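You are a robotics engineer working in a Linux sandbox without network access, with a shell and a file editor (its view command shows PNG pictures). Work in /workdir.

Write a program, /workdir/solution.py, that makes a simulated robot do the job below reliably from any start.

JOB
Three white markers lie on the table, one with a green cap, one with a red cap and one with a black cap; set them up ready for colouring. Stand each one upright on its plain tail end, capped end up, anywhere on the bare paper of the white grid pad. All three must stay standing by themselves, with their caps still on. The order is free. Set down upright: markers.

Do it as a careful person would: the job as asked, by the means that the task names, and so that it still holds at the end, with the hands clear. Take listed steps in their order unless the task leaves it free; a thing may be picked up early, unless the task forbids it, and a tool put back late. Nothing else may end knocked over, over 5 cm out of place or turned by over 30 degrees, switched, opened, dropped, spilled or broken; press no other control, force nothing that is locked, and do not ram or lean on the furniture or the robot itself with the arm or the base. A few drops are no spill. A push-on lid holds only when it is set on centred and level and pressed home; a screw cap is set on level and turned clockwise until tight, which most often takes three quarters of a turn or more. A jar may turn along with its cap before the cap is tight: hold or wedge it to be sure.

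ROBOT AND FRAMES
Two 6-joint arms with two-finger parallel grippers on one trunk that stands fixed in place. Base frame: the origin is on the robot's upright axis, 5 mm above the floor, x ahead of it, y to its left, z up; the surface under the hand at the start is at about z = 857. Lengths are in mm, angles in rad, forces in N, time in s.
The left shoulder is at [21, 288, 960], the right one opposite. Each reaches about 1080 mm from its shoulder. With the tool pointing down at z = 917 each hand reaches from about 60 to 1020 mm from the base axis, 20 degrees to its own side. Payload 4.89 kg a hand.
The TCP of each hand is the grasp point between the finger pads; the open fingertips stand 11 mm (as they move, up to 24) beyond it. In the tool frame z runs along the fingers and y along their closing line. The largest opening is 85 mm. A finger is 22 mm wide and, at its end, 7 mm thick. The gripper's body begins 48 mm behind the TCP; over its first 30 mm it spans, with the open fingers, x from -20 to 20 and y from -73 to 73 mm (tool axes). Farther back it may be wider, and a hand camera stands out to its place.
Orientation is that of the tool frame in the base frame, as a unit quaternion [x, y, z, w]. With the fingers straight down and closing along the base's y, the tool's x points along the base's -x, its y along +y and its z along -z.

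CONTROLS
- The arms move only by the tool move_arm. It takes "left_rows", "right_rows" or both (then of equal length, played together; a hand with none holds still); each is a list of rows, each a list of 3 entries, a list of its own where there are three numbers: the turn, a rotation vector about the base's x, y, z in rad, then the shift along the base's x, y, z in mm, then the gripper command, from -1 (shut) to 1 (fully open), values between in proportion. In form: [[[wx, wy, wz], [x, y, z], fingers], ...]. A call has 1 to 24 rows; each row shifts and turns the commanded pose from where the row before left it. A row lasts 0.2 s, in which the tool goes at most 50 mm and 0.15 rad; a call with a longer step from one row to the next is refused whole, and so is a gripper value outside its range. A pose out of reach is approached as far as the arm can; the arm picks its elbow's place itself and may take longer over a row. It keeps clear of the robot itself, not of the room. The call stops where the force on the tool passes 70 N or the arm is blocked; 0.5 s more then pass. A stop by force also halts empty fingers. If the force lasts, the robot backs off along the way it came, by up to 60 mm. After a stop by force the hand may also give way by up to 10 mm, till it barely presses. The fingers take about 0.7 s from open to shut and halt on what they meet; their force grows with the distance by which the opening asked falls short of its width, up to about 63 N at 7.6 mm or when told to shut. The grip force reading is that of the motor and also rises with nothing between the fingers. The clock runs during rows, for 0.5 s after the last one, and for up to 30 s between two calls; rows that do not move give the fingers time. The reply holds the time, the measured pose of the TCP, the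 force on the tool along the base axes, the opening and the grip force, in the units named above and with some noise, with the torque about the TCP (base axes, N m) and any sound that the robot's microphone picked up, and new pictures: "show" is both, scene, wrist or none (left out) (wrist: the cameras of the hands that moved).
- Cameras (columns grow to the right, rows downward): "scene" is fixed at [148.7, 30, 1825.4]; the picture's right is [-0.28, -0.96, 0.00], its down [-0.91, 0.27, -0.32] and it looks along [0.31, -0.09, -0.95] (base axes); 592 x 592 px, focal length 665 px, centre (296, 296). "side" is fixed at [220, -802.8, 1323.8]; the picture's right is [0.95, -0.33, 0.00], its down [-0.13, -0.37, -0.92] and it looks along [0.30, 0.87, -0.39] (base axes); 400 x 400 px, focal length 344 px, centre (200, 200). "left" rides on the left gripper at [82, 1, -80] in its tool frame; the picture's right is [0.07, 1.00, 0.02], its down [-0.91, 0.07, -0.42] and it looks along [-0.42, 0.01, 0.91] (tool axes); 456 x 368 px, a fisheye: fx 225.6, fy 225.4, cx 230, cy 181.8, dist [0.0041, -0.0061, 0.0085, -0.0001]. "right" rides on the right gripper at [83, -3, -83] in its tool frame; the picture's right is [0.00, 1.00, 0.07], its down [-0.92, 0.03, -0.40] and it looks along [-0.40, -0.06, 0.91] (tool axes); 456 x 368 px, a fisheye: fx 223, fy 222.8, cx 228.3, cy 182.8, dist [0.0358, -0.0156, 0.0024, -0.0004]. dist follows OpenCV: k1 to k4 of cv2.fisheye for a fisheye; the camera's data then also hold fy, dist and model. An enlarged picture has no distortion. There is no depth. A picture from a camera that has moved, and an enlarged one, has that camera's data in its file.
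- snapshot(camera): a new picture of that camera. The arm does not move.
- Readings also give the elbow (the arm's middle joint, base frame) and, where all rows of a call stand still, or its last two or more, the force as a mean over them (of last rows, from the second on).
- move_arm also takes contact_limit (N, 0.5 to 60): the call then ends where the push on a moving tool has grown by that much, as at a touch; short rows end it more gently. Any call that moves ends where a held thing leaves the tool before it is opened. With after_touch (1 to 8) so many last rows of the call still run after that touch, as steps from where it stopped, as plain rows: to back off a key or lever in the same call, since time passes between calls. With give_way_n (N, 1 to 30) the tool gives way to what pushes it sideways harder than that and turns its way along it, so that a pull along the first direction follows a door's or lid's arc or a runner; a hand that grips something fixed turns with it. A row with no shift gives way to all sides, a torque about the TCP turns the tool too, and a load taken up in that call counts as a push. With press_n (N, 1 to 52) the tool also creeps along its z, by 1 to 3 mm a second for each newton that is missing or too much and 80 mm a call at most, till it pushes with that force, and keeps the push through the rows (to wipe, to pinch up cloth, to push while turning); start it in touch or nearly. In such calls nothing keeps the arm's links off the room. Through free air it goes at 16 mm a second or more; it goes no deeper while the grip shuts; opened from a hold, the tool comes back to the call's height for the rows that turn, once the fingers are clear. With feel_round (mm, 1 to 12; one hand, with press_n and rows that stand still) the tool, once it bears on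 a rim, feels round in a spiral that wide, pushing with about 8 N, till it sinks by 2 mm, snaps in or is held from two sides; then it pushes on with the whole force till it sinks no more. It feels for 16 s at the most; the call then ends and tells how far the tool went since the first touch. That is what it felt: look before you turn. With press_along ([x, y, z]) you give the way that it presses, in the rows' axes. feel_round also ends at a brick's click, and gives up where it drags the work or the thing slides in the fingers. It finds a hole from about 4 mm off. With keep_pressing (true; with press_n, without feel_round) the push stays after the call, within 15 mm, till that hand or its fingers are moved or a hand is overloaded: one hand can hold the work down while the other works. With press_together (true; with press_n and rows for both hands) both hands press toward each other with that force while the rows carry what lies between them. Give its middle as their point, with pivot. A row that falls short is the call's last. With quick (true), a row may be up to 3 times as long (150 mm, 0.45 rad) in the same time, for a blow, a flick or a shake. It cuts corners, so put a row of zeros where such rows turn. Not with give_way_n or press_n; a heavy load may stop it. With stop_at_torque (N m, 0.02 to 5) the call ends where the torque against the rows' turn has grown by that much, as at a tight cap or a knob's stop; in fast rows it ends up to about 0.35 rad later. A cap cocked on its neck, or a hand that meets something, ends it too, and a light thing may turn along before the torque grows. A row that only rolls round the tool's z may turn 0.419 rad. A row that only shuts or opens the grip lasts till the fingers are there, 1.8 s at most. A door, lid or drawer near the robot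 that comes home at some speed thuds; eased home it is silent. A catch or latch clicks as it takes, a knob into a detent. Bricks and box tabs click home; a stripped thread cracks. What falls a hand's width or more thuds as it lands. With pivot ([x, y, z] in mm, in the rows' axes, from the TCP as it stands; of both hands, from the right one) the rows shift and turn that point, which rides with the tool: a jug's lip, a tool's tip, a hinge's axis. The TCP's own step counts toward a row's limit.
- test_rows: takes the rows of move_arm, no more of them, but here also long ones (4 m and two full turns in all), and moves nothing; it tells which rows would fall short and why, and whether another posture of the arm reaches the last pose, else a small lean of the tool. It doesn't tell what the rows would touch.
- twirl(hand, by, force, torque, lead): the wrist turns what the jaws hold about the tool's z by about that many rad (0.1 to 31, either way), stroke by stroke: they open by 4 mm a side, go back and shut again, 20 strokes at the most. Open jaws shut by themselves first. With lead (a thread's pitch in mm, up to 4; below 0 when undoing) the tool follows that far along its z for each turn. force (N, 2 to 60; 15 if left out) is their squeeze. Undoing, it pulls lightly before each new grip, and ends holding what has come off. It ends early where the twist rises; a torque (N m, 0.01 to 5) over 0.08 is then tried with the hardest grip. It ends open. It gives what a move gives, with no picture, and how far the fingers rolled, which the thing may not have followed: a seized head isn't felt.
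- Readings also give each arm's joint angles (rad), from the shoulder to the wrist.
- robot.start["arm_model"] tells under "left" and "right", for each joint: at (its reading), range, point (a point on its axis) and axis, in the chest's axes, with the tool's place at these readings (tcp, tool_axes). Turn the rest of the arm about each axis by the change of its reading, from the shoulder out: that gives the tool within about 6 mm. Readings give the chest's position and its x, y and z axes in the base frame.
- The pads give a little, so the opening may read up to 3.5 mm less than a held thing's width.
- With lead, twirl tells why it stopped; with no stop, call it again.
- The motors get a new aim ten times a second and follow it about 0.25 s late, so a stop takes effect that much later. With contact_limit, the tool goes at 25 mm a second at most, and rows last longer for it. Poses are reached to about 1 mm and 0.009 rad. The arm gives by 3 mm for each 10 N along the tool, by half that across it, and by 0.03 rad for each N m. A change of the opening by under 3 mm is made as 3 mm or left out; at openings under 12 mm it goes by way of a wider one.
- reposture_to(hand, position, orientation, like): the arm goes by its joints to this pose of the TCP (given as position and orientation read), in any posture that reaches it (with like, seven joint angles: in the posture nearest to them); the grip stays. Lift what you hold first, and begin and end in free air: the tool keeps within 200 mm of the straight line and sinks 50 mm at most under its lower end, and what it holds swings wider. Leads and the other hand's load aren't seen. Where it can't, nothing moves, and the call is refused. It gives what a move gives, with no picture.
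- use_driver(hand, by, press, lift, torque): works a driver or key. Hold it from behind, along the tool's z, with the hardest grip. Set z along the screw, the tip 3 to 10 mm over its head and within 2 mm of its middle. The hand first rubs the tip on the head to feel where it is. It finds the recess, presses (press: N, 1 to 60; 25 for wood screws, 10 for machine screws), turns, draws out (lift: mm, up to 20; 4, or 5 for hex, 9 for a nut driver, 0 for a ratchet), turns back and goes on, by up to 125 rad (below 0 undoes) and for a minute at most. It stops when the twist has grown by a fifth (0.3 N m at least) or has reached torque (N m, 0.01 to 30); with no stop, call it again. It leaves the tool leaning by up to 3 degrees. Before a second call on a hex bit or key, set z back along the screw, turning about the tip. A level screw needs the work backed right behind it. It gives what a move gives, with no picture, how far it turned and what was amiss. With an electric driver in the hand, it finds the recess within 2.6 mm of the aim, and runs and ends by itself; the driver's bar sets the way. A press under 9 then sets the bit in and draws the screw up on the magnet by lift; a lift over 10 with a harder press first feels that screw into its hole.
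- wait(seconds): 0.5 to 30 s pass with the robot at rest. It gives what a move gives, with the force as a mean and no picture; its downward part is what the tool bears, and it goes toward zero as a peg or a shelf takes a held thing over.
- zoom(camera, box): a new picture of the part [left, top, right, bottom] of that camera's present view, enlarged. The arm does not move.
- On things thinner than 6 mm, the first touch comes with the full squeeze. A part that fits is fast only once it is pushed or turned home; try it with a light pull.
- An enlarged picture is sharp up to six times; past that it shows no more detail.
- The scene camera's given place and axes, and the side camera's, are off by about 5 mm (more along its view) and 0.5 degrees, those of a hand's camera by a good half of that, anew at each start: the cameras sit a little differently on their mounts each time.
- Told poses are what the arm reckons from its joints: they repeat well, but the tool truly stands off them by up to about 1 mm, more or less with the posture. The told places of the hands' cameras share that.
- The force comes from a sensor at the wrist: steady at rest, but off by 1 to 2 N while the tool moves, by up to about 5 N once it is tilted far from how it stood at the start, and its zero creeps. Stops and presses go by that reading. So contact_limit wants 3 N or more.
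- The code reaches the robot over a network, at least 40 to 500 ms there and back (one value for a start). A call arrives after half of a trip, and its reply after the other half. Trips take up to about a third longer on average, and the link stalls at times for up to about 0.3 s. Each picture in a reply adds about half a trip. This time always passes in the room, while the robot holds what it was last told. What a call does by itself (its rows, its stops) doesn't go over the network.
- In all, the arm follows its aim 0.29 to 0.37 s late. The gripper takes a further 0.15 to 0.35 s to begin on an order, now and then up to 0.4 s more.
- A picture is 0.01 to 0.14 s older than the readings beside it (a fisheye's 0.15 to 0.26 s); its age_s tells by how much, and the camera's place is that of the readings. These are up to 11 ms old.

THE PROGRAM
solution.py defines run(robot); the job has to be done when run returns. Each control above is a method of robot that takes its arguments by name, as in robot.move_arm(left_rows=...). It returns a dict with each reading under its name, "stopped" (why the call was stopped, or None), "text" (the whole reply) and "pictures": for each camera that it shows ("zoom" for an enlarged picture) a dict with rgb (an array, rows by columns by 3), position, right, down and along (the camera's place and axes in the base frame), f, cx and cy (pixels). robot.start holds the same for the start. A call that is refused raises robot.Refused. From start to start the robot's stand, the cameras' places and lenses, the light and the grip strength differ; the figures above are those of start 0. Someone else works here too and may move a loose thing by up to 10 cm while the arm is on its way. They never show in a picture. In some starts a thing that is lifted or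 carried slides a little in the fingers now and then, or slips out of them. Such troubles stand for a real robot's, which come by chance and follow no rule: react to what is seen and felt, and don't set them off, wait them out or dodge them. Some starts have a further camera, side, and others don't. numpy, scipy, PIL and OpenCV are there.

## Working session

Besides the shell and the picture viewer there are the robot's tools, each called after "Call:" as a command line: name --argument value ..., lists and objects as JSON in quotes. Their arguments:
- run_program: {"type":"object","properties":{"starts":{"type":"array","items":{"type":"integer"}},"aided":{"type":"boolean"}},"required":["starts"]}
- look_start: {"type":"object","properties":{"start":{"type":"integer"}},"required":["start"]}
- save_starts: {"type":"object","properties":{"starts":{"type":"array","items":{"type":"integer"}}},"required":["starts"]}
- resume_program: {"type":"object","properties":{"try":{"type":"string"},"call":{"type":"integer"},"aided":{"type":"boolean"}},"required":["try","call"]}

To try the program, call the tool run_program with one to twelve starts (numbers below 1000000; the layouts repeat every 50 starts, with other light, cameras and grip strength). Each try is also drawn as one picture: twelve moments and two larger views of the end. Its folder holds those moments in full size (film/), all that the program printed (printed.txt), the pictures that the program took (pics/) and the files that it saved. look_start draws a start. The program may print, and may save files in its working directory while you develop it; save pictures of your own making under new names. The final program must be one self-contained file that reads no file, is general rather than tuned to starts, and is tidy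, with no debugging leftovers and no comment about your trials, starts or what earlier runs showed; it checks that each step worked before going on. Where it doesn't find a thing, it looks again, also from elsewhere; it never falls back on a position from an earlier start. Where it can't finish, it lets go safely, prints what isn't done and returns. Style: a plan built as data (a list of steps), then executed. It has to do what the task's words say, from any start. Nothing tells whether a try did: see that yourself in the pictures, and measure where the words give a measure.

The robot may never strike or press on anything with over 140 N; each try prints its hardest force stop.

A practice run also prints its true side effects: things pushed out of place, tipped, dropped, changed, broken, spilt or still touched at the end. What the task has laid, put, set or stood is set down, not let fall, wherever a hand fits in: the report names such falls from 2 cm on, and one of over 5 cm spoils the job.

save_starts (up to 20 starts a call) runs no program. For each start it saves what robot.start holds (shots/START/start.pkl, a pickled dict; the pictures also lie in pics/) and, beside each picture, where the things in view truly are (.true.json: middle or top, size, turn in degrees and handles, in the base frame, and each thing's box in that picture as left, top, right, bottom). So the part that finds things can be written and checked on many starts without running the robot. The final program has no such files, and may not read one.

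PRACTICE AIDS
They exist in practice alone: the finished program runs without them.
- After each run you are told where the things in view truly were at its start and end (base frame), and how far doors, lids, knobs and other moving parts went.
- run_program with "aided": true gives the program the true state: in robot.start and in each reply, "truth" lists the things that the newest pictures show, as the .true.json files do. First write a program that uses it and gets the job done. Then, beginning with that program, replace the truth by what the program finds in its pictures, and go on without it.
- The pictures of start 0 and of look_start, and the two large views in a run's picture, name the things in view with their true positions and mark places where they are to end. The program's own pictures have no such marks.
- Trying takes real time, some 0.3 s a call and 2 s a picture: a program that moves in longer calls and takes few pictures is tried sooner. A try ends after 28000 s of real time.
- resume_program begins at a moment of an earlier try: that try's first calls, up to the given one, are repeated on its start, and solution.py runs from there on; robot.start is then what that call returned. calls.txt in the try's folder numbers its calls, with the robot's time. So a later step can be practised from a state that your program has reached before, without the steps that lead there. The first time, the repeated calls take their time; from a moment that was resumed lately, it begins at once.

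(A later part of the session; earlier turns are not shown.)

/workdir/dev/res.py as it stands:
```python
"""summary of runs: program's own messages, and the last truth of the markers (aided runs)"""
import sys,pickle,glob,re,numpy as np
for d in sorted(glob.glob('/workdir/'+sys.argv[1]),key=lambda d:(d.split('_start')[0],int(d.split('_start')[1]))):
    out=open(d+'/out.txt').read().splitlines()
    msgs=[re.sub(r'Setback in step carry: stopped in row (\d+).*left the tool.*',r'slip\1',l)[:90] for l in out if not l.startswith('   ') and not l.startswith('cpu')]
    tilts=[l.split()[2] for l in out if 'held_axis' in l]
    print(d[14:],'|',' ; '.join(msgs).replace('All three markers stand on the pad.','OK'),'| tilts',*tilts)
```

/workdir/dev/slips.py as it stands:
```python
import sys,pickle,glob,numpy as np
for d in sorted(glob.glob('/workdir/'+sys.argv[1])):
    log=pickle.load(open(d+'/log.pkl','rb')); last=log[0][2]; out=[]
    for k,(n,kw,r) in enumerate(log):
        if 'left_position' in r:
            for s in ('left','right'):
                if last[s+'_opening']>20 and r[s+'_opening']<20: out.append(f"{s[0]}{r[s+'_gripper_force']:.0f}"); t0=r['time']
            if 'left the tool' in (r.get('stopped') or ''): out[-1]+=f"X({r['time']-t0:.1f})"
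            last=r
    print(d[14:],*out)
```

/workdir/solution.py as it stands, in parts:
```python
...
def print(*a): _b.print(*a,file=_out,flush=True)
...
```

Call:
run_program --starts '[1420,7117,38,29,32,1471]' --aided true

```text
start 1420: the program ran to its end; ended at 173 s after 80 calls; force stops 0; side effects: none; picture: runs/019_start1420/film.png
truly, at the start (base frame, mm): green marker middle [405.0, 25.0, 875.0], turned -97.0 degrees; grid paper pad middle [696.0, 55.0, 872.0], turned -91.0 degrees; red marker middle [428.0, 189.0, 875.0], turned -103.0 degrees; black marker middle [383.0, -122.0, 875.0], turned 83.0 degrees; garden stamp case middle [655.0, 480.0, 874.0], turned -89.0 degrees; black marker cap middle [444.0, -133.0, 875.0], turned 86.0 degrees; tea stamp case spine middle [784.0, 280.0, 883.0], turned to -0.0 degrees (shut 0.0, open 90.0); tea stamp case sleeve middle [783.0, 208.0, 890.0], turned to -0.0 degrees (shut 0.0, open 5.0); tea stamp case lid middle [783.0, 203.0, 888.0], turned to -0.0 degrees (shut 0.0, open 90.0); garden stamp case spine middle [654.0, 562.0, 871.0], turned to 90.0 degrees (shut 0.0, open 90.0); tea stamp case middle [783.0, 207.0, 879.0], turned -91.0 degrees; red marker cap middle [369.0, 206.0, 875.0], turned -100.0 degrees; month stamp case spine middle [779.0, -45.0, 883.0], turned to -0.0 degrees (shut 0.0, open 90.0); moth stamp middle [839.0, 491.0, 872.0], turned -93.0 degrees; desk mat middle [783.0, 560.0, 869.0], turned -91.0 degrees; green marker cap middle [344.0, 36.0, 875.0], turned -94.0 degrees
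truly, at the end (base frame, mm): green marker middle [602.0, 13.0, 946.0], turned 134.0 degrees; grid paper pad middle [696.0, 55.0, 872.0], turned -91.0 degrees; red marker middle [609.0, 191.0, 946.0], turned 30.0 degrees; black marker middle [592.0, -145.0, 946.0], turned -32.0 degrees; red marker cap middle [609.0, 191.0, 1007.0], turned 30.0 degrees; stamp positioner lid middle [618.0, -422.0, 880.0], turned to -0.0 degrees (shut 0.0, open 174.0); round greeting stamp middle [622.0, -406.0, 876.0], turned 89.0 degrees; stamp positioner middle [626.0, -422.0, 874.0], turned -91.0 degrees; black marker cap middle [592.0, -145.0, 1007.0], turned -32.0 degrees; red ink pad lid middle [586.0, -592.0, 884.0], turned to -0.0 degrees (shut 0.0, open 118.0); garden stamp case middle [655.0, 480.0, 874.0], turned -89.0 degrees; red ink pad middle [588.0, -591.0, 875.0], turned -88.0 degrees; garden stamp case spine middle [654.0, 562.0, 871.0], turned to 90.0 degrees (shut 0.0, open 90.0); black ink cube lid middle [724.0, -553.0, 887.0], turned -83.0 degrees; black ink cube middle [724.0, -553.0, 877.0], turned -83.0 degrees; garden stamp case sleeve middle [654.0, 643.0, 871.0], turned to -0.0 degrees (shut 0.0, open 5.0)
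truly, parts that move: tea stamp case spine turns from 0 (shut) to 90 (open) degrees: -0 at the start, -0 to -0 on the way, -0 at the end; tea stamp case sleeve turns from 0 (shut) to 5 (open) degrees: -0 at the start, -0 to -0 on the way, -0 at the end; tea stamp case lid turns from 0 (shut) to 90 (open) degrees: -0 at the start, -0 to -0 on the way, -0 at the end; garden stamp case spine turns from 0 (shut) to 90 (open) degrees: 90 at the start, 90 to 90 on the way, 90 at the end; month stamp case spine turns from 0 (shut) to 90 (open) degrees: -0 at the start, -0 to -0 on the way, -0 at the end; stamp positioner lid turns from 0 (shut) to 174 (open) degrees: -0 at the start, -0 to -0 on the way, -0 at the end; garden stamp case sleeve turns from 0 (shut) to 5 (open) degrees: -0 at the start, -0 to -0 on the way, -0 at the end; garden stamp case lid turns from 0 (shut) to 90 (open) degrees: 90 at the start, 90 to 90 on the way, 90 at the end

start 7117: the program ran to its end; ended at 246 s after 111 calls; force stops 0; side effects: none; picture: runs/019_start7117/film.png
truly, at the start (base frame, mm): green marker middle [497.0, 160.0, 849.0], turned 75.0 degrees; grid paper pad middle [760.0, 4.0, 846.0], turned -96.0 degrees; red marker middle [460.0, -161.0, 849.0], turned -101.0 degrees; black marker middle [483.0, -9.0, 849.0], turned -82.0 degrees; green marker cap middle [555.0, 141.0, 849.0], turned 79.0 degrees; tumbler middle [566.0, 427.0, 893.0], turned -158.0 degrees; black marker cap middle [423.0, -15.0, 849.0], turned -78.0 degrees; month stamp case spine middle [832.0, -102.0, 857.0], turned to -0.0 degrees (shut 0.0, open 90.0); red marker cap middle [401.0, -146.0, 849.0], turned -98.0 degrees; round greeting stamp middle [645.0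, -441.0, 850.0], turned 84.0 degrees; stamp positioner lid middle [639.0, -457.0, 854.0], turned to -0.0 degrees (shut 0.0, open 174.0); stamp positioner middle [648.0, -458.0, 848.0], turned -96.0 degrees; sailboat stamp middle [830.0, -31.0, 860.0], turned 43.0 degrees; apple stamp middle [870.0, -74.0, 860.0], turned 43.0 degrees; garden stamp case middle [760.0, 424.0, 848.0], turned -95.0 degrees; season stamp sheet middle [884.0, -55.0, 861.0], turned 43.0 degrees
truly, at the end (base frame, mm): green marker middle [681.0, 162.0, 919.0], turned 15.0 degrees; grid paper pad middle [760.0, 4.0, 846.0], turned -96.0 degrees; red marker middle [638.0, -174.0, 919.0], turned -30.0 degrees; black marker middle [652.0, -46.0, 919.0], turned -121.0 degrees; tumbler middle [566.0, 427.0, 893.0], turned -158.0 degrees; stamp positioner lid middle [639.0, -457.0, 854.0], turned to -0.0 degrees (shut 0.0, open 174.0); red marker cap middle [638.0, -174.0, 979.0], turned -30.0 degrees; round greeting stamp middle [645.0, -441.0, 850.0], turned 84.0 degrees; stamp positioner middle [648.0, -458.0, 848.0], turned -96.0 degrees; red ink pad lid middle [578.0, -617.0, 858.0], turned to -0.0 degrees (shut 0.0, open 118.0); red ink pad middle [579.0, -617.0, 849.0], turned -86.0 degrees; green marker cap middle [681.0, 162.0, 979.0], turned 15.0 degrees; garden stamp case middle [760.0, 424.0, 848.0], turned -95.0 degrees; garden stamp case spine middle [766.0, 505.0, 846.0], turned to 90.0 degrees (shut 0.0, open 90.0); black ink cube lid middle [752.0, -588.0, 861.0], turned -107.0 degrees; purple ink cube lid middle [712.0, -653.0, 861.0], turned -113.0 degrees
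truly, parts that move: month stamp case spine turns from 0 (shut) to 90 (open) degrees: -0 at the start, -0 to -0 on the way, -0 at the end; stamp positioner lid turns from 0 (shut) to 174 (open) degrees: -0 at the start, -0 to -0 on the way, -0 at the end; garden stamp case spine turns from 0 (shut) to 90 (open) degrees: 90 at the start, 90 to 90 on the way, 90 at the end; red ink pad lid turns from 0 (shut) to 118 (open) degrees: -0 at the start, -0 to -0 on the way, -0 at the end; month stamp case sleeve turns from 0 (shut) to 5 (open) degrees: 0 at the start, 0 to 0 on the way, 0 at the end; tea stamp case lid turns from 0 (shut) to 90 (open) degrees: -0 at the start, -0 to -0 on the way, -0 at the end; tea stamp case sleeve turns from 0 (shut) to 5 (open) degrees: -0 at the start, -0 to -0 on the way, -0 at the end; tea stamp case spine turns from 0 (shut) to 90 (open) degrees: -0 at the start, -0 to -0 on the way, -0 at the end

start 38: the program ran to its end; ended at 152 s after 74 calls; force stops 0; side effects: none; picture: runs/019_start38/film.png
truly, at the start (base frame, mm): green marker middle [365.0, -138.0, 754.0], turned 82.0 degrees; grid paper pad middle [649.0, 36.0, 751.0], turned -89.0 degrees; red marker middle [361.0, 138.0, 754.0], turned 101.0 degrees; black marker middle [373.0, -1.0, 754.0], turned 103.0 degrees; round greeting stamp middle [590.0, -414.0, 755.0], turned 91.0 degrees; stamp positioner lid middle [586.0, -430.0, 759.0], turned to -0.0 degrees (shut 0.0, open 174.0); stamp positioner middle [594.0, -430.0, 753.0], turned -89.0 degrees; tea stamp case spine middle [728.0, 257.0, 761.0], turned to -0.0 degrees (shut 0.0, open 90.0); test print card middle [781.0, -428.0, 747.0], its own corners [[702.0, -398.0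, 747.0], [734.0, -498.0, 747.0], [859.0, -458.0, 747.0], [827.0, -358.0, 747.0]], 100% lying open; tea stamp case sleeve middle [729.0, 187.0, 768.0], turned to -0.0 degrees (shut 0.0, open 5.0); tea stamp case lid middle [729.0, 182.0, 766.0], turned to -0.0 degrees (shut 0.0, open 90.0); tea stamp case middle [729.0, 186.0, 757.0], turned -89.0 degrees; black ink cube lid middle [740.0, -543.0, 765.0], turned -130.0 degrees; garden stamp case middle [597.0, 448.0, 753.0], turned -88.0 degrees; black ink cube middle [740.0, -543.0, 756.0], turned -130.0 degrees; moth stamp middle [776.0, 464.0, 751.0], turned -91.0 degrees
truly, at the end (base frame, mm): green marker middle [550.0, -147.0, 822.0], turned -33.0 degrees; grid paper pad middle [649.0, 36.0, 751.0], turned -89.0 degrees; red marker middle [549.0, 156.0, 822.0], turned 16.0 degrees; black marker middle [559.0, -8.0, 822.0], turned 0.0 degrees; stamp positioner lid middle [586.0, -430.0, 759.0], turned to -0.0 degrees (shut 0.0, open 174.0); round greeting stamp middle [590.0, -414.0, 755.0], turned 91.0 degrees; red marker cap middle [549.0, 156.0, 882.0], turned 16.0 degrees; stamp positioner middle [594.0, -430.0, 753.0], turned -89.0 degrees; garden stamp case middle [597.0, 448.0, 753.0], turned -88.0 degrees; green marker cap middle [551.0, -147.0, 882.0], turned -33.0 degrees; garden stamp case spine middle [594.0, 528.0, 750.0], turned to 90.0 degrees (shut 0.0, open 90.0); red ink pad lid middle [552.0, -595.0, 763.0], turned to -0.0 degrees (shut 0.0, open 118.0); red ink pad middle [553.0, -595.0, 754.0], turned -80.0 degrees; garden stamp case sleeve middle [590.0, 607.0, 749.0], turned to -0.0 degrees (shut 0.0, open 5.0); garden stamp case lid middle [590.0, 612.0, 752.0], turned to 90.0 degrees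 (shut 0.0, open 90.0); purple ink cube lid middle [674.0, -611.0, 765.0], turned -106.0 degrees
truly, parts that move: stamp positioner lid turns from 0 (shut) to 174 (open) degrees: -0 at the start, -0 to -0 on the way, -0 at the end; tea stamp case spine turns from 0 (shut) to 90 (open) degrees: -0 at the start, -0 to -0 on the way, -0 at the end; tea stamp case sleeve turns from 0 (shut) to 5 (open) degrees: -0 at the start, -0 to -0 on the way, -0 at the end; tea stamp case lid turns from 0 (shut) to 90 (open) degrees: -0 at the start, -0 to -0 on the way, -0 at the end; month stamp case spine turns from 0 (shut) to 90 (open) degrees: -0 at the start, -0 to -0 on the way, -0 at the end; red ink pad lid turns from 0 (shut) to 118 (open) degrees: -0 at the start, -0 to -0 on the way, -0 at the end; garden stamp case spine turns from 0 (shut) to 90 (open) degrees: 90 at the start, 90 to 90 on the way, 90 at the end; garden stamp case sleeve turns from 0 (shut) to 5 (open) degrees: -0 at the start, -0 to -0 on the way, -0 at the end

start 29: the program ran to its end; ended at 346 s after 142 calls; force stops 0; side effects: none; picture: runs/019_start29/film.png
truly, at the start (base frame, mm): green marker middle [476.0, 121.0, 831.0], turned -98.0 degrees; grid paper pad middle [740.0, -8.0, 828.0], turned -93.0 degrees; red marker middle [461.0, -6.0, 831.0], turned 90.0 degrees; black marker middle [461.0, -140.0, 831.0], turned -92.0 degrees; tumbler middle [532.0, 388.0, 873.0], turned 20.0 degrees; black marker cap middle [403.0, -135.0, 831.0], turned -89.0 degrees; garden stamp case middle [717.0, 398.0, 830.0], turned -92.0 degrees; tea stamp case spine middle [833.0, 203.0, 838.0], turned to -0.0 degrees (shut 0.0, open 90.0); tea stamp case sleeve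 middle [829.0, 134.0, 845.0], turned to -0.0 degrees (shut 0.0, open 5.0); tea stamp case lid middle [828.0, 129.0, 843.0], turned to -0.0 degrees (shut 0.0, open 90.0); green marker cap middle [418.0, 133.0, 831.0], turned -95.0 degrees; tea stamp case middle [829.0, 133.0, 834.0], turned -93.0 degrees; red marker cap middle [520.0, -9.0, 831.0], turned 93.0 degrees; garden stamp case spine middle [719.0, 476.0, 827.0], turned to 90.0 degrees (shut 0.0, open 90.0); round greeting stamp middle [653.0, -445.0, 831.0], turned 87.0 degrees; stamp positioner lid middle [648.0, -460.0, 835.0], turned to -0.0 degrees (shut 0.0, open 174.0)
truly, at the end (base frame, mm): green marker middle [666.0, 165.0, 898.0], turned 25.0 degrees; grid paper pad middle [740.0, -8.0, 828.0], turned -93.0 degrees; red marker middle [648.0, 3.0, 898.0], turned -61.0 degrees; black marker middle [633.0, -155.0, 898.0], turned -30.0 degrees; tumbler middle [532.0, 388.0, 873.0], turned 20.0 degrees; stamp positioner lid middle [648.0, -460.0, 835.0], turned to -0.0 degrees (shut 0.0, open 174.0); round greeting stamp middle [653.0, -445.0, 831.0], turned 87.0 degrees; stamp positioner middle [656.0, -461.0, 829.0], turned -93.0 degrees; black marker cap middle [633.0, -155.0, 956.0], turned -30.0 degrees; green marker cap middle [666.0, 165.0, 956.0], turned 25.0 degrees; red ink pad lid middle [601.0, -620.0, 839.0], turned to -0.0 degrees (shut 0.0, open 118.0); red ink pad middle [603.0, -620.0, 831.0], turned -89.0 degrees; garden stamp case middle [717.0, 398.0, 830.0], turned -92.0 degrees; garden stamp case spine middle [719.0, 476.0, 827.0], turned to 90.0 degrees (shut 0.0, open 90.0); garden stamp case sleeve middle [722.0, 554.0, 826.0], turned to -0.0 degrees (shut 0.0, open 5.0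); garden stamp case lid middle [722.0, 559.0, 828.0], turned to 90.0 degrees (shut 0.0, open 90.0)
truly, parts that move: tea stamp case spine turns from 0 (shut) to 90 (open) degrees: -0 at the start, -0 to -0 on the way, -0 at the end; tea stamp case sleeve turns from 0 (shut) to 5 (open) degrees: -0 at the start, -0 to -0 on the way, -0 at the end; tea stamp case lid turns from 0 (shut) to 90 (open) degrees: -0 at the start, -0 to -0 on the way, -0 at the end; garden stamp case spine turns from 0 (shut) to 90 (open) degrees: 90 at the start, 90 to 90 on the way, 90 at the end; stamp positioner lid turns from 0 (shut) to 174 (open) degrees: -0 at the start, -0 to -0 on the way, -0 at the end; garden stamp case sleeve turns from 0 (shut) to 5 (open) degrees: -0 at the start, -0 to -0 on the way, -0 at the end; garden stamp case lid turns from 0 (shut) to 90 (open) degrees: 90 at the start, 90 to 90 on the way, 90 at the end; red ink pad lid turns from 0 (shut) to 118 (open) degrees: -0 at the start, -0 to -0 on the way, -0 at the end

start 32: the program ran to its end; ended at 154 s after 73 calls; force stops 0; side effects: none; picture: runs/019_start32/film.png
truly, at the start (base frame, mm): green marker middle [316.0, -50.0, 716.0], turned 75.0 degrees; grid paper pad middle [581.0, 12.0, 713.0], turned -87.0 degrees; red marker middle [325.0, 127.0, 716.0], turned 88.0 degrees; black marker middle [332.0, -146.0, 716.0], turned 82.0 degrees; tea stamp case spine middle [645.0, 215.0, 722.0], turned to -0.0 degrees (shut 0.0, open 90.0); tea stamp case sleeve middle [648.0, 152.0, 729.0], turned to -0.0 degrees (shut 0.0, open 5.0); tea stamp case lid middle [649.0, 147.0, 727.0], turned to -0.0 degrees (shut 0.0, open 90.0); tea stamp case middle [648.0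, 151.0, 718.0], turned -87.0 degrees; moth stamp middle [682.0, 405.0, 713.0], turned -89.0 degrees; best-wishes stamp middle [726.0, 406.0, 713.0], turned -89.0 degrees; daisy stamp sheet middle [728.0, 406.0, 711.0], turned -89.0 degrees; garden stamp case middle [519.0, 384.0, 715.0], turned -86.0 degrees; test print card middle [716.0, -406.0, 710.0], its own corners [[644.0, -381.0, 710.0], [676.0, -471.0, 710.0], [788.0, -430.0, 710.0], [756.0, -341.0, 710.0]], 100% lying open; desk mat middle [628.0, 463.0, 710.0], turned -87.0 degrees; daisy stamp middle [776.0, 423.0, 713.0], turned -89.0 degrees; gift tag stamp middle [675.0, 21.0, 719.0], turned -128.0 degrees
truly, at the end (base frame, mm): green marker middle [491.0, -27.0, 778.0], turned 3.0 degrees; grid paper pad middle [581.0, 12.0, 713.0], turned -87.0 degrees; red marker middle [484.0, 141.0, 778.0], turned 15.0 degrees; black marker middle [500.0, -148.0, 778.0], turned -15.0 degrees; stamp positioner lid middle [539.0, -415.0, 720.0], turned to -0.0 degrees (shut 0.0, open 174.0); garden stamp case spine middle [514.0, 457.0, 712.0], turned to 90.0 degrees (shut 0.0, open 90.0); garden stamp case middle [519.0, 384.0, 715.0], turned -86.0 degrees; round greeting stamp middle [542.0, -400.0, 716.0], turned 93.0 degrees; stamp positioner middle [547.0, -414.0, 715.0], turned -87.0 degrees; garden stamp case lid middle [508.0, 533.0, 714.0], turned to 90.0 degrees (shut 0.0, open 90.0); garden stamp case sleeve middle [508.0, 529.0, 712.0], turned to -0.0 degrees (shut 0.0, open 5.0); red ink pad lid middle [519.0, -564.0, 724.0], turned to -0.0 degrees (shut 0.0, open 118.0); black marker cap middle [500.0, -148.0, 832.0], turned -15.0 degrees; red marker cap middle [484.0, 141.0, 832.0], turned 15.0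 degrees; red ink pad middle [520.0, -563.0, 716.0], turned -81.0 degrees; desk mat middle [628.0, 463.0, 710.0], turned -87.0 degrees
truly, parts that move: tea stamp case spine turns from 0 (shut) to 90 (open) degrees: -0 at the start, -0 to -0 on the way, -0 at the end; tea stamp case sleeve turns from 0 (shut) to 5 (open) degrees: -0 at the start, -0 to -0 on the way, -0 at the end; tea stamp case lid turns from 0 (shut) to 90 (open) degrees: -0 at the start, -0 to -0 on the way, -0 at the end; garden stamp case spine turns from 0 (shut) to 90 (open) degrees: 90 at the start, 90 to 90 on the way, 90 at the end; stamp positioner lid turns from 0 (shut) to 174 (open) degrees: -0 at the start, -0 to -0 on the way, -0 at the end; garden stamp case lid turns from 0 (shut) to 90 (open) degrees: 90 at the start, 90 to 90 on the way, 90 at the end; garden stamp case sleeve turns from 0 (shut) to 5 (open) degrees: -0 at the start, -0 to -0 on the way, -0 at the end; month stamp case spine turns from 0 (shut) to 90 (open) degrees: -0 at the start, -0 to -0 on the way, -0 at the end

start 1471: the program ran to its end; ended at 269 s after 109 calls; force stops 0; side effects: none; picture: runs/019_start1471/film.png
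truly, at the start (base frame, mm): green marker middle [387.0, -150.0, 861.0], turned 77.0 degrees; grid paper pad middle [672.0, -13.0, 859.0], turned -95.0 degrees; red marker middle [398.0, 155.0, 861.0], turned 74.0 degrees; black marker middle [400.0, -3.0, 861.0], turned 103.0 degrees; green marker cap middle [444.0, -166.0, 861.0], turned 80.0 degrees; month stamp case spine middle [746.0, -117.0, 869.0], turned to -0.0 degrees (shut 0.0, open 90.0); round greeting stamp middle [569.0, -456.0, 862.0], turned 85.0 degrees; red marker cap middle [454.0, 134.0, 861.0], turned 77.0 degrees; stamp positioner lid middle [564.0, -471.0, 866.0], turned to -0.0 degrees (shut 0.0, open 174.0); season stamp sheet middle [795.0, -68.0, 873.0], turned 44.0 degrees; month stamp case middle [796.0, -67.0, 873.0], turned 44.0 degrees; stamp positioner middle [572.0, -472.0, 860.0], turned -95.0 degrees; garden stamp case middle [661.0, 401.0, 860.0], turned -93.0 degrees; month stamp sheet middle [795.0, -69.0, 864.0], turned -136.0 degrees; cardstock liner middle [795.0, -69.0, 862.0], turned -136.0 degrees; month stamp case sleeve middle [796.0, -68.0, 861.0], turned to 0.0 degrees (shut 0.0, open 5.0)
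truly, at the end (base frame, mm): green marker middle [554.0, -191.0, 930.0], turned -30.0 degrees; grid paper pad middle [672.0, -13.0, 859.0], turned -95.0 degrees; red marker middle [586.0, 128.0, 930.0], turned -5.0 degrees; black marker middle [602.0, -80.0, 930.0], turned 0.0 degrees; green marker cap middle [554.0, -191.0, 990.0], turned -30.0 degrees; stamp positioner lid middle [564.0, -471.0, 866.0], turned to -0.0 degrees (shut 0.0, open 174.0); round greeting stamp middle [569.0, -456.0, 862.0], turned 85.0 degrees; stamp positioner middle [572.0, -472.0, 860.0], turned -95.0 degrees; red marker cap middle [586.0, 128.0, 990.0], turned -5.0 degrees; red ink pad lid middle [518.0, -631.0, 870.0], turned to -0.0 degrees (shut 0.0, open 118.0); garden stamp case middle [661.0, 401.0, 860.0], turned -93.0 degrees; red ink pad middle [519.0, -631.0, 861.0], turned -92.0 degrees; garden stamp case spine middle [666.0, 481.0, 858.0], turned to 90.0 degrees (shut 0.0, open 90.0); garden stamp case sleeve middle [671.0, 560.0, 857.0], turned to -0.0 degrees (shut 0.0, open 5.0); garden stamp case lid middle [671.0, 565.0, 859.0], turned to 90.0 degrees (shut 0.0, open 90.0); black ink cube lid middle [678.0, -595.0, 873.0], turned -102.0 degrees
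truly, parts that move: month stamp case spine turns from 0 (shut) to 90 (open) degrees: -0 at the start, -0 to -0 on the way, -0 at the end; stamp positioner lid turns from 0 (shut) to 174 (open) degrees: -0 at the start, -0 to -0 on the way, -0 at the end; month stamp case sleeve turns from 0 (shut) to 5 (open) degrees: 0 at the start, 0 to 0 on the way, 0 at the end; month stamp case lid turns from 0 (shut) to 90 (open) degrees: -0 at the start, -0 to -0 on the way, -0 at the end; garden stamp case spine turns from 0 (shut) to 90 (open) degrees: 90 at the start, 90 to 90 on the way, 90 at the end; red ink pad lid turns from 0 (shut) to 118 (open) degrees: -0 at the start, -0 to -0 on the way, -0 at the end; garden stamp case sleeve turns from 0 (shut) to 5 (open) degrees: -0 at the start, -0 to -0 on the way, -0 at the end; garden stamp case lid turns from 0 (shut) to 90 (open) degrees: 90 at the start, 90 to 90 on the way, 90 at the end
```

```bash
cd /workdir && python dev/res.py 'runs/019*' | cut -c1-500; python dev/slips.py 'runs/019*'; cat src/*.py > solution.py; python - <<'E'
import ast,re
s=open('/workdir/solution.py').read(); t=ast.parse(s)
names=set()
for n in ast.walk(t):
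    if isinstance(n,(ast.FunctionDef,ast.ClassDef)): names.add(n.name)
    if isinstance(n,ast.Name) and isinstance(n.ctx,ast.Store): names.add(n.id)
    if isinstance(n,ast.alias): names.add(n.asname or n.name)
print([n for n in names if len(re.findall(r'\b'+n+r'\b',s))<2])
print(re.findall(r'.*(?:open\(|truth|pickle|print\().*',s))
E
```

```text
019_start29 | slip8 ; slip8 ; slip12 ; slip11 ; OK | tilts 1.4 1.0 1.9
019_start32 | OK | tilts 1.3 1.1 0.6
019_start38 | OK | tilts 0.3 0.6 0.9
019_start1420 | OK | tilts 6.2 1.2 5.0 0.9 0.2
019_start1471 | slip8 ; slip8 ; OK | tilts 2.3 0.9 1.0
019_start7117 | slip8 ; slip7 ; OK | tilts 1.0 3.1 1.1 1.1
019_start1420 r93 r93 l92
019_start1471 l52X(2.5) r52X(7.1) l52 l51 r52
019_start29 l59X(2.3) r59X(2.3) r59 r59X(3.2) r58 l59X(3.0) l59
019_start32 l90 r90 l90
019_start38 l59 r59 l59
019_start7117 l37 r37X(2.3) l37X(2.1) l36 l37
['run']
['                print(f"Setback in step {step}: {trouble}")', '        print("Not done: " + "; ".join(undone) if undone else "All three markers stand on the pad.")']
```

Call:
run_program --starts '[40,41,8116,8221,8325,8433,8537,8639,8704,8811,8927,9030]'

```text
start 40: the program ran to its end; ended at 224 s after 95 calls; force stops 0; side effects: none; picture: runs/020_start40/film.png
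truly, at the start (base frame, mm): green marker middle [394.0, 37.0, 776.0], turned 82.0 degrees; grid paper pad middle [657.0, 24.0, 773.0], turned -94.0 degrees; red marker middle [410.0, 149.0, 776.0], turned -111.0 degrees; black marker middle [386.0, -113.0, 776.0], turned -103.0 degrees; tea stamp case spine middle [745.0, 221.0, 782.0], turned to -0.0 degrees (shut 0.0, open 90.0); round greeting stamp middle [572.0, -385.0, 776.0], turned 86.0 degrees; tea stamp case sleeve middle [741.0, 157.0, 789.0], turned to -0.0 degrees (shut 0.0, open 5.0); tea stamp case lid middle [740.0, 152.0, 787.0], turned to -0.0 degrees (shut 0.0, open 90.0); stamp positioner lid middle [567.0, -400.0, 780.0], turned to -0.0 degrees (shut 0.0, open 174.0); stamp positioner middle [575.0, -400.0, 774.0], turned -94.0 degrees; garden stamp case middle [637.0, 405.0, 775.0], turned -92.0 degrees; tea stamp case middle [740.0, 156.0, 779.0], turned -94.0 degrees; tumbler middle [781.0, -394.0, 816.0], turned 116.0 degrees; test print card middle [746.0, -411.0, 769.0], its own corners [[676.0, -378.0, 769.0], [698.0, -472.0, 769.0], [815.0, -444.0, 769.0], [793.0, -350.0, 769.0]], 100% lying open; month stamp case spine middle [726.0, -69.0, 782.0], turned to -0.0 degrees (shut 0.0, open 90.0); red marker cap middle [359.0, 171.0, 776.0], turned -106.0 degrees
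truly, at the end (base frame, mm): green marker middle [570.0, 8.0, 839.0], turned 0.0 degrees; grid paper pad middle [657.0, 24.0, 773.0], turned -94.0 degrees; red marker middle [572.0, 165.0, 839.0], turned 30.0 degrees; black marker middle [558.0, -136.0, 839.0], turned -30.0 degrees; stamp positioner lid middle [567.0, -400.0, 780.0], turned to -0.0 degrees (shut 0.0, open 174.0); round greeting stamp middle [572.0, -385.0, 776.0], turned 86.0 degrees; red ink pad lid middle [523.0, -545.0, 784.0], turned to -0.0 degrees (shut 0.0, open 118.0); stamp positioner middle [575.0, -400.0, 774.0], turned -94.0 degrees; red ink pad middle [524.0, -545.0, 776.0], turned -92.0 degrees; red marker cap middle [572.0, 165.0, 894.0], turned 30.0 degrees; black ink cube lid middle [623.0, -530.0, 786.0], turned -83.0 degrees; garden stamp case middle [637.0, 405.0, 775.0], turned -92.0 degrees; black marker cap middle [558.0, -136.0, 894.0], turned -30.0 degrees; garden stamp case spine middle [640.0, 478.0, 772.0], turned to 90.0 degrees (shut 0.0, open 90.0); black ink cube middle [623.0, -530.0, 777.0], turned -83.0 degrees; garden stamp case sleeve middle [643.0, 551.0, 771.0], turned to -0.0 degrees (shut 0.0, open 5.0)
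truly, parts that move: tea stamp case spine turns from 0 (shut) to 90 (open) degrees: -0 at the start, -0 to -0 on the way, -0 at the end; tea stamp case sleeve turns from 0 (shut) to 5 (open) degrees: -0 at the start, -0 to -0 on the way, -0 at the end; tea stamp case lid turns from 0 (shut) to 90 (open) degrees: -0 at the start, -0 to -0 on the way, -0 at the end; stamp positioner lid turns from 0 (shut) to 174 (open) degrees: -0 at the start, -0 to -0 on the way, -0 at the end; month stamp case spine turns from 0 (shut) to 90 (open) degrees: -0 at the start, -0 to -0 on the way, -0 at the end; garden stamp case spine turns from 0 (shut) to 90 (open) degrees: 90 at the start, 90 to 90 on the way, 90 at the end; red ink pad lid turns from 0 (shut) to 118 (open) degrees: -0 at the start, -0 to -0 on the way, -0 at the end; garden stamp case sleeve turns from 0 (shut) to 5 (open) degrees: -0 at the start, -0 to -0 on the way, -0 at the end
Setback in step carry: stopped in row 5 (right hand): the held thing left the tool; the commanded pose is now the measured one
All three markers stand on the pad.

start 41: the program ran to its end; ended at 151 s after 74 calls; force stops 0; side effects: none; picture: runs/020_start41/film.png
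truly, at the start (base frame, mm): green marker middle [415.0, -152.0, 789.0], turned 94.0 degrees; grid paper pad middle [694.0, 73.0, 786.0], turned -85.0 degrees; red marker middle [390.0, 164.0, 789.0], turned 85.0 degrees; black marker middle [391.0, 14.0, 789.0], turned 86.0 degrees; green marker cap middle [476.0, -151.0, 789.0], turned 97.0 degrees; black marker cap middle [452.0, 6.0, 789.0], turned 88.0 degrees; garden stamp case middle [613.0, 491.0, 788.0], turned -84.0 degrees; round greeting stamp middle [665.0, -392.0, 790.0], turned 95.0 degrees; tea stamp case spine middle [760.0, 304.0, 796.0], turned to -0.0 degrees (shut 0.0, open 90.0); stamp positioner lid middle [662.0, -409.0, 794.0], turned to -0.0 degrees (shut 0.0, open 174.0); stamp positioner middle [670.0, -408.0, 788.0], turned -85.0 degrees; tea stamp case sleeve middle [766.0, 233.0, 804.0], turned to -0.0 degrees (shut 0.0, open 5.0); tea stamp case lid middle [766.0, 228.0, 801.0], turned to -0.0 degrees (shut 0.0, open 90.0); tumbler middle [471.0, -486.0, 829.0], turned 40.0 degrees; tea stamp case middle [766.0, 232.0, 792.0], turned -85.0 degrees; garden stamp case spine middle [604.0, 572.0, 785.0], turned to 90.0 degrees (shut 0.0, open 90.0)
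truly, at the end (base frame, mm): green marker middle [605.0, -125.0, 859.0], turned -15.0 degrees; grid paper pad middle [694.0, 73.0, 786.0], turned -85.0 degrees; red marker middle [590.0, 177.0, 859.0], turned 15.0 degrees; black marker middle [603.0, 10.0, 859.0], turned -15.0 degrees; tumbler middle [471.0, -486.0, 829.0], turned 40.0 degrees; red marker cap middle [590.0, 177.0, 920.0], turned 15.0 degrees; garden stamp case middle [613.0, 491.0, 788.0], turned -84.0 degrees; stamp positioner lid middle [662.0, -409.0, 794.0], turned to -0.0 degrees (shut 0.0, open 174.0); round greeting stamp middle [665.0, -392.0, 790.0], turned 95.0 degrees; stamp positioner middle [670.0, -408.0, 788.0], turned -85.0 degrees; green marker cap middle [605.0, -125.0, 920.0], turned -15.0 degrees; red ink pad lid middle [635.0, -580.0, 798.0], turned to -0.0 degrees (shut 0.0, open 118.0); red ink pad middle [635.0, -579.0, 789.0], turned -28.0 degrees; black ink cube lid middle [758.0, -549.0, 801.0], turned -106.0 degrees; tea stamp case spine middle [760.0, 304.0, 796.0], turned to -0.0 degrees (shut 0.0, open 90.0); desk mat middle [732.0, 583.0, 783.0], turned -85.0 degrees
truly, parts that move: tea stamp case spine turns from 0 (shut) to 90 (open) degrees: -0 at the start, -0 to -0 on the way, -0 at the end; stamp positioner lid turns from 0 (shut) to 174 (open) degrees: -0 at the start, -0 to -0 on the way, -0 at the end; tea stamp case sleeve turns from 0 (shut) to 5 (open) degrees: -0 at the start, -0 to -0 on the way, -0 at the end; tea stamp case lid turns from 0 (shut) to 90 (open) degrees: -0 at the start, -0 to -0 on the way, -0 at the end; garden stamp case spine turns from 0 (shut) to 90 (open) degrees: 90 at the start, 90 to 90 on the way, 90 at the end; month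 stamp case spine turns from 0 (shut) to 90 (open) degrees: -0 at the start, -0 to -0 on the way, -0 at the end; garden stamp case sleeve turns from 0 (shut) to 5 (open) degrees: -0 at the start, -0 to -0 on the way, -0 at the end; garden stamp case lid turns from 0 (shut) to 90 (open) degrees: 90 at the start, 90 to 90 on the way, 90 at the end
All three markers stand on the pad.

start 8116: the program ran to its end; ended at 426 s after 194 calls; force stops 0; side effects: none; picture: runs/020_start8116/film.png
truly, at the start (base frame, mm): green marker middle [679.0, 68.0, 741.0], turned 91.0 degrees; grid paper pad middle [936.0, 44.0, 738.0], turned -94.0 degrees; red marker middle [666.0, -126.0, 741.0], turned 80.0 degrees; black marker middle [692.0, 160.0, 741.0], turned 91.0 degrees; red marker cap middle [718.0, -137.0, 741.0], turned 83.0 degrees; black marker cap middle [745.0, 158.0, 741.0], turned 94.0 degrees; green marker cap middle [733.0, 66.0, 741.0], turned 94.0 degrees; round greeting stamp middle [849.0, -352.0, 742.0], turned 86.0 degrees; stamp positioner lid middle [844.0, -366.0, 745.0], turned to -0.0 degrees (shut 0.0, open 174.0); stamp positioner middle [852.0, -366.0, 740.0], turned -94.0 degrees; garden stamp case middle [921.0, 415.0, 740.0], turned -93.0 degrees; red ink pad lid middle [799.0, -510.0, 749.0], turned to -0.0 degrees (shut 0.0, open 118.0); red ink pad middle [800.0, -510.0, 741.0], turned -85.0 degrees
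truly, at the end (base frame, mm): green marker middle [867.0, 69.0, 802.0], turned 18.0 degrees; grid paper pad middle [936.0, 44.0, 738.0], turned -94.0 degrees; red marker middle [862.0, -85.0, 802.0], turned -30.0 degrees; black marker middle [862.0, 220.0, 802.0], turned -73.0 degrees
truly, parts that move: stamp positioner lid turns from 0 (shut) to 174 (open) degrees: -0 at the start, -0 to -0 on the way, -0 at the end; red ink pad lid turns from 0 (shut) to 118 (open) degrees: -0 at the start, -0 to -0 on the way, -0 at the end; garden stamp case spine turns from 0 (shut) to 90 (open) degrees: 90 at the start, 90 to 90 on the way, 90 at the end; month stamp case spine turns from 0 (shut) to 90 (open) degrees: -0 at the start, -0 to -0 on the way, -0 at the end; garden stamp case sleeve turns from 0 (shut) to 5 (open) degrees: -0 at the start, -0 to -0 on the way, -0 at the end; garden stamp case lid turns from 0 (shut) to 90 (open) degrees: 90 at the start, 90 to 90 on the way, 90 at the end; tea stamp case spine turns from 0 (shut) to 90 (open) degrees: -0 at the start, -0 to -0 on the way, -0 at the end; tea stamp case lid turns from 0 (shut) to 90 (open) degrees: -0 at the start, -0 to -0 on the way, -0 at the end
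Setback in step carry: stopped in row 5 (left hand): the held thing left the tool; the commanded pose is now the measured one
Setback in step carry: stopped in row 10 (left hand): the held thing left the tool; the commanded pose is now the measured one
Setback in step reach_for: there is no safe way to move the black marker
Setback in step reach_for: there is no safe way to move the black marker
Setback in step carry: stopped in row 5 (right hand): the held thing left the tool; the commanded pose is now the measured one
Setback in step carry: stopped in row 5 (right hand): the held thing left the tool; the commanded pose is now the measured one
Setback in step carry: stopped in row 8 (right hand): the held thing left the tool; the commanded pose is now the measured one
All three markers stand on the pad.

start 8221: the program ran to its end; ended at 204 s after 93 calls; force stops 0; side effects: none; picture: runs/020_start8221/film.png
truly, at the start (base frame, mm): green marker middle [387.0, -150.0, 861.0], turned 77.0 degrees; grid paper pad middle [672.0, -13.0, 859.0], turned -95.0 degrees; red marker middle [398.0, 155.0, 861.0], turned 74.0 degrees; black marker middle [400.0, -3.0, 861.0], turned 103.0 degrees; round greeting stamp middle [569.0, -456.0, 862.0], turned 85.0 degrees; stamp positioner lid middle [564.0, -471.0, 866.0], turned to -0.0 degrees (shut 0.0, open 174.0); stamp positioner middle [572.0, -472.0, 860.0], turned -95.0 degrees; red marker cap middle [454.0, 134.0, 861.0], turned 77.0 degrees; month stamp case spine middle [746.0, -117.0, 869.0], turned to -0.0 degrees (shut 0.0, open 90.0); green marker cap middle [444.0, -166.0, 861.0], turned 80.0 degrees; garden stamp case middle [661.0, 401.0, 860.0], turned -93.0 degrees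; test print card middle [758.0, -488.0, 854.0], its own corners [[683.0, -451.0, 854.0], [705.0, -553.0, 854.0], [833.0, -526.0, 854.0], [811.0, -423.0, 854.0]], 100% lying open; sailboat stamp middle [742.0, -46.0, 872.0], turned 44.0 degrees; tumbler middle [780.0, -551.0, 906.0], turned 176.0 degrees; tea stamp case spine middle [773.0, 199.0, 869.0], turned to -0.0 degrees (shut 0.0, open 90.0); season stamp sheet middle [795.0, -68.0, 873.0], turned 44.0 degrees
truly, at the end (base frame, mm): green marker middle [568.0, -177.0, 930.0], turned -14.0 degrees; grid paper pad middle [672.0, -14.0, 859.0], turned -95.0 degrees; red marker middle [583.0, 143.0, 930.0], turned 16.0 degrees; black marker middle [568.0, -16.0, 930.0], turned 2.0 degrees; stamp positioner lid middle [564.0, -471.0, 866.0], turned to -0.0 degrees (shut 0.0, open 174.0); green marker cap middle [568.0, -178.0, 990.0], turned -14.0 degrees; round greeting stamp middle [569.0, -456.0, 862.0], turned 85.0 degrees; stamp positioner middle [572.0, -472.0, 860.0], turned -95.0 degrees; red marker cap middle [583.0, 143.0, 990.0], turned 16.0 degrees; red ink pad lid middle [518.0, -631.0, 870.0], turned to -0.0 degrees (shut 0.0, open 118.0); garden stamp case middle [661.0, 401.0, 860.0], turned -93.0 degrees; red ink pad middle [519.0, -631.0, 861.0], turned -92.0 degrees; garden stamp case spine middle [666.0, 481.0, 858.0], turned to 90.0 degrees (shut 0.0, open 90.0); garden stamp case sleeve middle [671.0, 560.0, 857.0], turned to -0.0 degrees (shut 0.0, open 5.0); garden stamp case lid middle [671.0, 565.0, 859.0], turned to 90.0 degrees (shut 0.0, open 90.0); black ink cube lid middle [678.0, -595.0, 873.0], turned -102.0 degrees
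truly, parts that move: stamp positioner lid turns from 0 (shut) to 174 (open) degrees: -0 at the start, -0 to -0 on the way, -0 at the end; month stamp case spine turns from 0 (shut) to 90 (open) degrees: -0 at the start, -0 to -0 on the way, -0 at the end; tea stamp case spine turns from 0 (shut) to 90 (open) degrees: -0 at the start, -0 to -0 on the way, -0 at the end; garden stamp case spine turns from 0 (shut) to 90 (open) degrees: 90 at the start, 90 to 90 on the way, 90 at the end; red ink pad lid turns from 0 (shut) to 118 (open) degrees: -0 at the start, -0 to -0 on the way, -0 at the end; garden stamp case sleeve turns from 0 (shut) to 5 (open) degrees: -0 at the start, -0 to -0 on the way, -0 at the end; garden stamp case lid turns from 0 (shut) to 90 (open) degrees: 90 at the start, 90 to 90 on the way, 90 at the end; tea stamp case lid turns from 0 (shut) to 90 (open) degrees: -0 at the start, -0 to -0 on the way, -0 at the end
Setback in step carry: stopped in row 4 (left hand): the held thing left the tool; the commanded pose is now the measured one
All three markers stand on the pad.

start 8325: the program ran to its end; ended at 190 s after 79 calls; force stops 0; side effects: none; picture: runs/020_start8325/film.png
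truly, at the start (base frame, mm): green marker middle [369.0, 31.0, 668.0], turned -72.0 degrees; grid paper pad middle [601.0, 70.0, 665.0], turned -85.0 degrees; red marker middle [344.0, 147.0, 668.0], turned 80.0 degrees; black marker middle [365.0, -131.0, 668.0], turned -96.0 degrees; moth stamp middle [686.0, 455.0, 664.0], turned -87.0 degrees; best-wishes stamp middle [730.0, 458.0, 664.0], turned -87.0 degrees; daisy stamp sheet middle [732.0, 458.0, 663.0], turned -87.0 degrees; desk mat middle [632.0, 510.0, 662.0], turned -85.0 degrees; garden stamp case middle [529.0, 430.0, 666.0], turned -84.0 degrees; tea stamp case spine middle [657.0, 270.0, 673.0], turned to -0.0 degrees (shut 0.0, open 90.0); daisy stamp middle [777.0, 477.0, 664.0], turned -87.0 degrees; fern stamp middle [680.0, 552.0, 664.0], turned -81.0 degrees; garden stamp case spine middle [522.0, 500.0, 664.0], turned to 90.0 degrees (shut 0.0, open 90.0); thank-you stamp middle [722.0, 578.0, 664.0], turned -81.0 degrees; flowerpot stamp middle [661.0, 589.0, 664.0], turned -81.0 degrees; watering can stamp sheet middle [717.0, 577.0, 663.0], turned -81.0 degrees
truly, at the end (base frame, mm): green marker middle [518.0, 70.0, 727.0], turned -149.0 degrees; grid paper pad middle [601.0, 70.0, 665.0], turned -85.0 degrees; red marker middle [505.0, 217.0, 727.0], turned 45.0 degrees; black marker middle [537.0, -87.0, 727.0], turned -150.0 degrees; red marker cap middle [505.0, 217.0, 780.0], turned 45.0 degrees; garden stamp case middle [529.0, 430.0, 666.0], turned -84.0 degrees; red ink pad lid middle [555.0, -494.0, 675.0], turned to -0.0 degrees (shut 0.0, open 118.0); garden stamp case spine middle [522.0, 500.0, 664.0], turned to 90.0 degrees (shut 0.0, open 90.0); red ink pad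 middle [556.0, -494.0, 667.0], turned -76.0 degrees; stamp positioner lid middle [575.0, -346.0, 672.0], turned to -0.0 degrees (shut 0.0, open 174.0); round greeting stamp middle [577.0, -332.0, 668.0], turned 95.0 degrees; stamp positioner middle [582.0, -346.0, 666.0], turned -85.0 degrees; garden stamp case sleeve middle [514.0, 570.0, 663.0], turned to -0.0 degrees (shut 0.0, open 5.0); garden stamp case lid middle [513.0, 574.0, 665.0], turned to 90.0 degrees (shut 0.0, open 90.0); blue ink pad lid middle [578.0, -597.0, 675.0], turned to -0.0 degrees (shut 0.0, open 118.0); desk mat middle [632.0, 510.0, 662.0], turned -85.0 degrees
truly, parts that move: tea stamp case spine turns from 0 (shut) to 90 (open) degrees: -0 at the start, -0 to -0 on the way, -0 at the end; garden stamp case spine turns from 0 (shut) to 90 (open) degrees: 90 at the start, 90 to 90 on the way, 90 at the end; garden stamp case sleeve turns from 0 (shut) to 5 (open) degrees: -0 at the start, -0 to -0 on the way, -0 at the end; garden stamp case lid turns from 0 (shut) to 90 (open) degrees: 90 at the start, 90 to 90 on the way, 90 at the end; tea stamp case sleeve turns from 0 (shut) to 5 (open) degrees: -0 at the start, -0 to -0 on the way, -0 at the end; stamp positioner lid turns from 0 (shut) to 174 (open) degrees: -0 at the start, -0 to -0 on the way, -0 at the end; month stamp case spine turns from 0 (shut) to 90 (open) degrees: -0 at the start, -0 to -0 on the way, -0 at the end; red ink pad lid turns from 0 (shut) to 118 (open) degrees: -0 at the start, -0 to -0 on the way, -0 at the end
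All three markers stand on the pad.

start 8433: the program ran to its end; ended at 197 s after 77 calls; force stops 0; side effects: none; picture: runs/020_start8433/film.png
truly, at the start (base frame, mm): green marker middle [484.0, 156.0, 853.0], turned -110.0 degrees; grid paper pad middle [761.0, 14.0, 850.0], turned -95.0 degrees; red marker middle [469.0, -133.0, 853.0], turned 87.0 degrees; black marker middle [495.0, 26.0, 853.0], turned -85.0 degrees; red marker cap middle [529.0, -140.0, 853.0], turned 90.0 degrees; green marker cap middle [429.0, 180.0, 853.0], turned -107.0 degrees; garden stamp case middle [749.0, 429.0, 852.0], turned -93.0 degrees; tea stamp case spine middle [861.0, 226.0, 860.0], turned to -0.0 degrees (shut 0.0, open 90.0); tea stamp case sleeve middle [855.0, 157.0, 868.0], turned to -0.0 degrees (shut 0.0, open 5.0); black marker cap middle [435.0, 24.0, 853.0], turned -82.0 degrees; tea stamp case lid middle [855.0, 152.0, 866.0], turned to -0.0 degrees (shut 0.0, open 90.0); tea stamp case middle [855.0, 156.0, 856.0], turned -95.0 degrees; garden stamp case spine middle [754.0, 508.0, 849.0], turned to 90.0 degrees (shut 0.0, open 90.0); round greeting stamp middle [659.0, -428.0, 854.0], turned 85.0 degrees; stamp positioner lid middle [654.0, -443.0, 858.0], turned to -0.0 degrees (shut 0.0, open 174.0); stamp positioner middle [662.0, -444.0, 852.0], turned -95.0 degrees
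truly, at the end (base frame, mm): green marker middle [678.0, 174.0, 922.0], turned 30.0 degrees; grid paper pad middle [761.0, 14.0, 850.0], turned -95.0 degrees; red marker middle [664.0, -145.0, 922.0], turned -14.0 degrees; black marker middle [670.0, 21.0, 922.0], turned 120.0 degrees; stamp positioner lid middle [654.0, -443.0, 858.0], turned to -0.0 degrees (shut 0.0, open 174.0); round greeting stamp middle [659.0, -428.0, 854.0], turned 85.0 degrees; stamp positioner middle [662.0, -444.0, 852.0], turned -95.0 degrees; red ink pad lid middle [602.0, -603.0, 862.0], turned to -0.0 degrees (shut 0.0, open 118.0); green marker cap middle [678.0, 174.0, 981.0], turned 30.0 degrees; red ink pad middle [603.0, -603.0, 853.0], turned -103.0 degrees; red marker cap middle [664.0, -145.0, 981.0], turned -14.0 degrees; garden stamp case middle [749.0, 429.0, 852.0], turned -93.0 degrees; garden stamp case spine middle [754.0, 508.0, 849.0], turned to 90.0 degrees (shut 0.0, open 90.0); black ink cube lid middle [748.0, -577.0, 864.0], turned -87.0 degrees; black ink cube middle [748.0, -577.0, 855.0], turned -87.0 degrees; blue ink pad lid middle [611.0, -728.0, 862.0], turned to -0.0 degrees (shut 0.0, open 118.0)
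truly, parts that move: tea stamp case spine turns from 0 (shut) to 90 (open) degrees: -0 at the start, -0 to -0 on the way, -0 at the end; tea stamp case sleeve turns from 0 (shut) to 5 (open) degrees: -0 at the start, -0 to -0 on the way, -0 at the end; tea stamp case lid turns from 0 (shut) to 90 (open) degrees: -0 at the start, -0 to -0 on the way, -0 at the end; garden stamp case spine turns from 0 (shut) to 90 (open) degrees: 90 at the start, 90 to 90 on the way, 90 at the end; stamp positioner lid turns from 0 (shut) to 174 (open) degrees: -0 at the start, -0 to -0 on the way, -0 at the end; month stamp case spine turns from 0 (shut) to 90 (open) degrees: -0 at the start, -0 to -0 on the way, -0 at the end; red ink pad lid turns from 0 (shut) to 118 (open) degrees: -0 at the start, -0 to -0 on the way, -0 at the end; month stamp case sleeve turns from 0 (shut) to 5 (open) degrees: 0 at the start, 0 to 0 on the way, 0 at the end
All three markers stand on the pad.

start 8537: the program ran to its end; ended at 151 s after 74 calls; force stops 0; side effects: none; picture: runs/020_start8537/film.png
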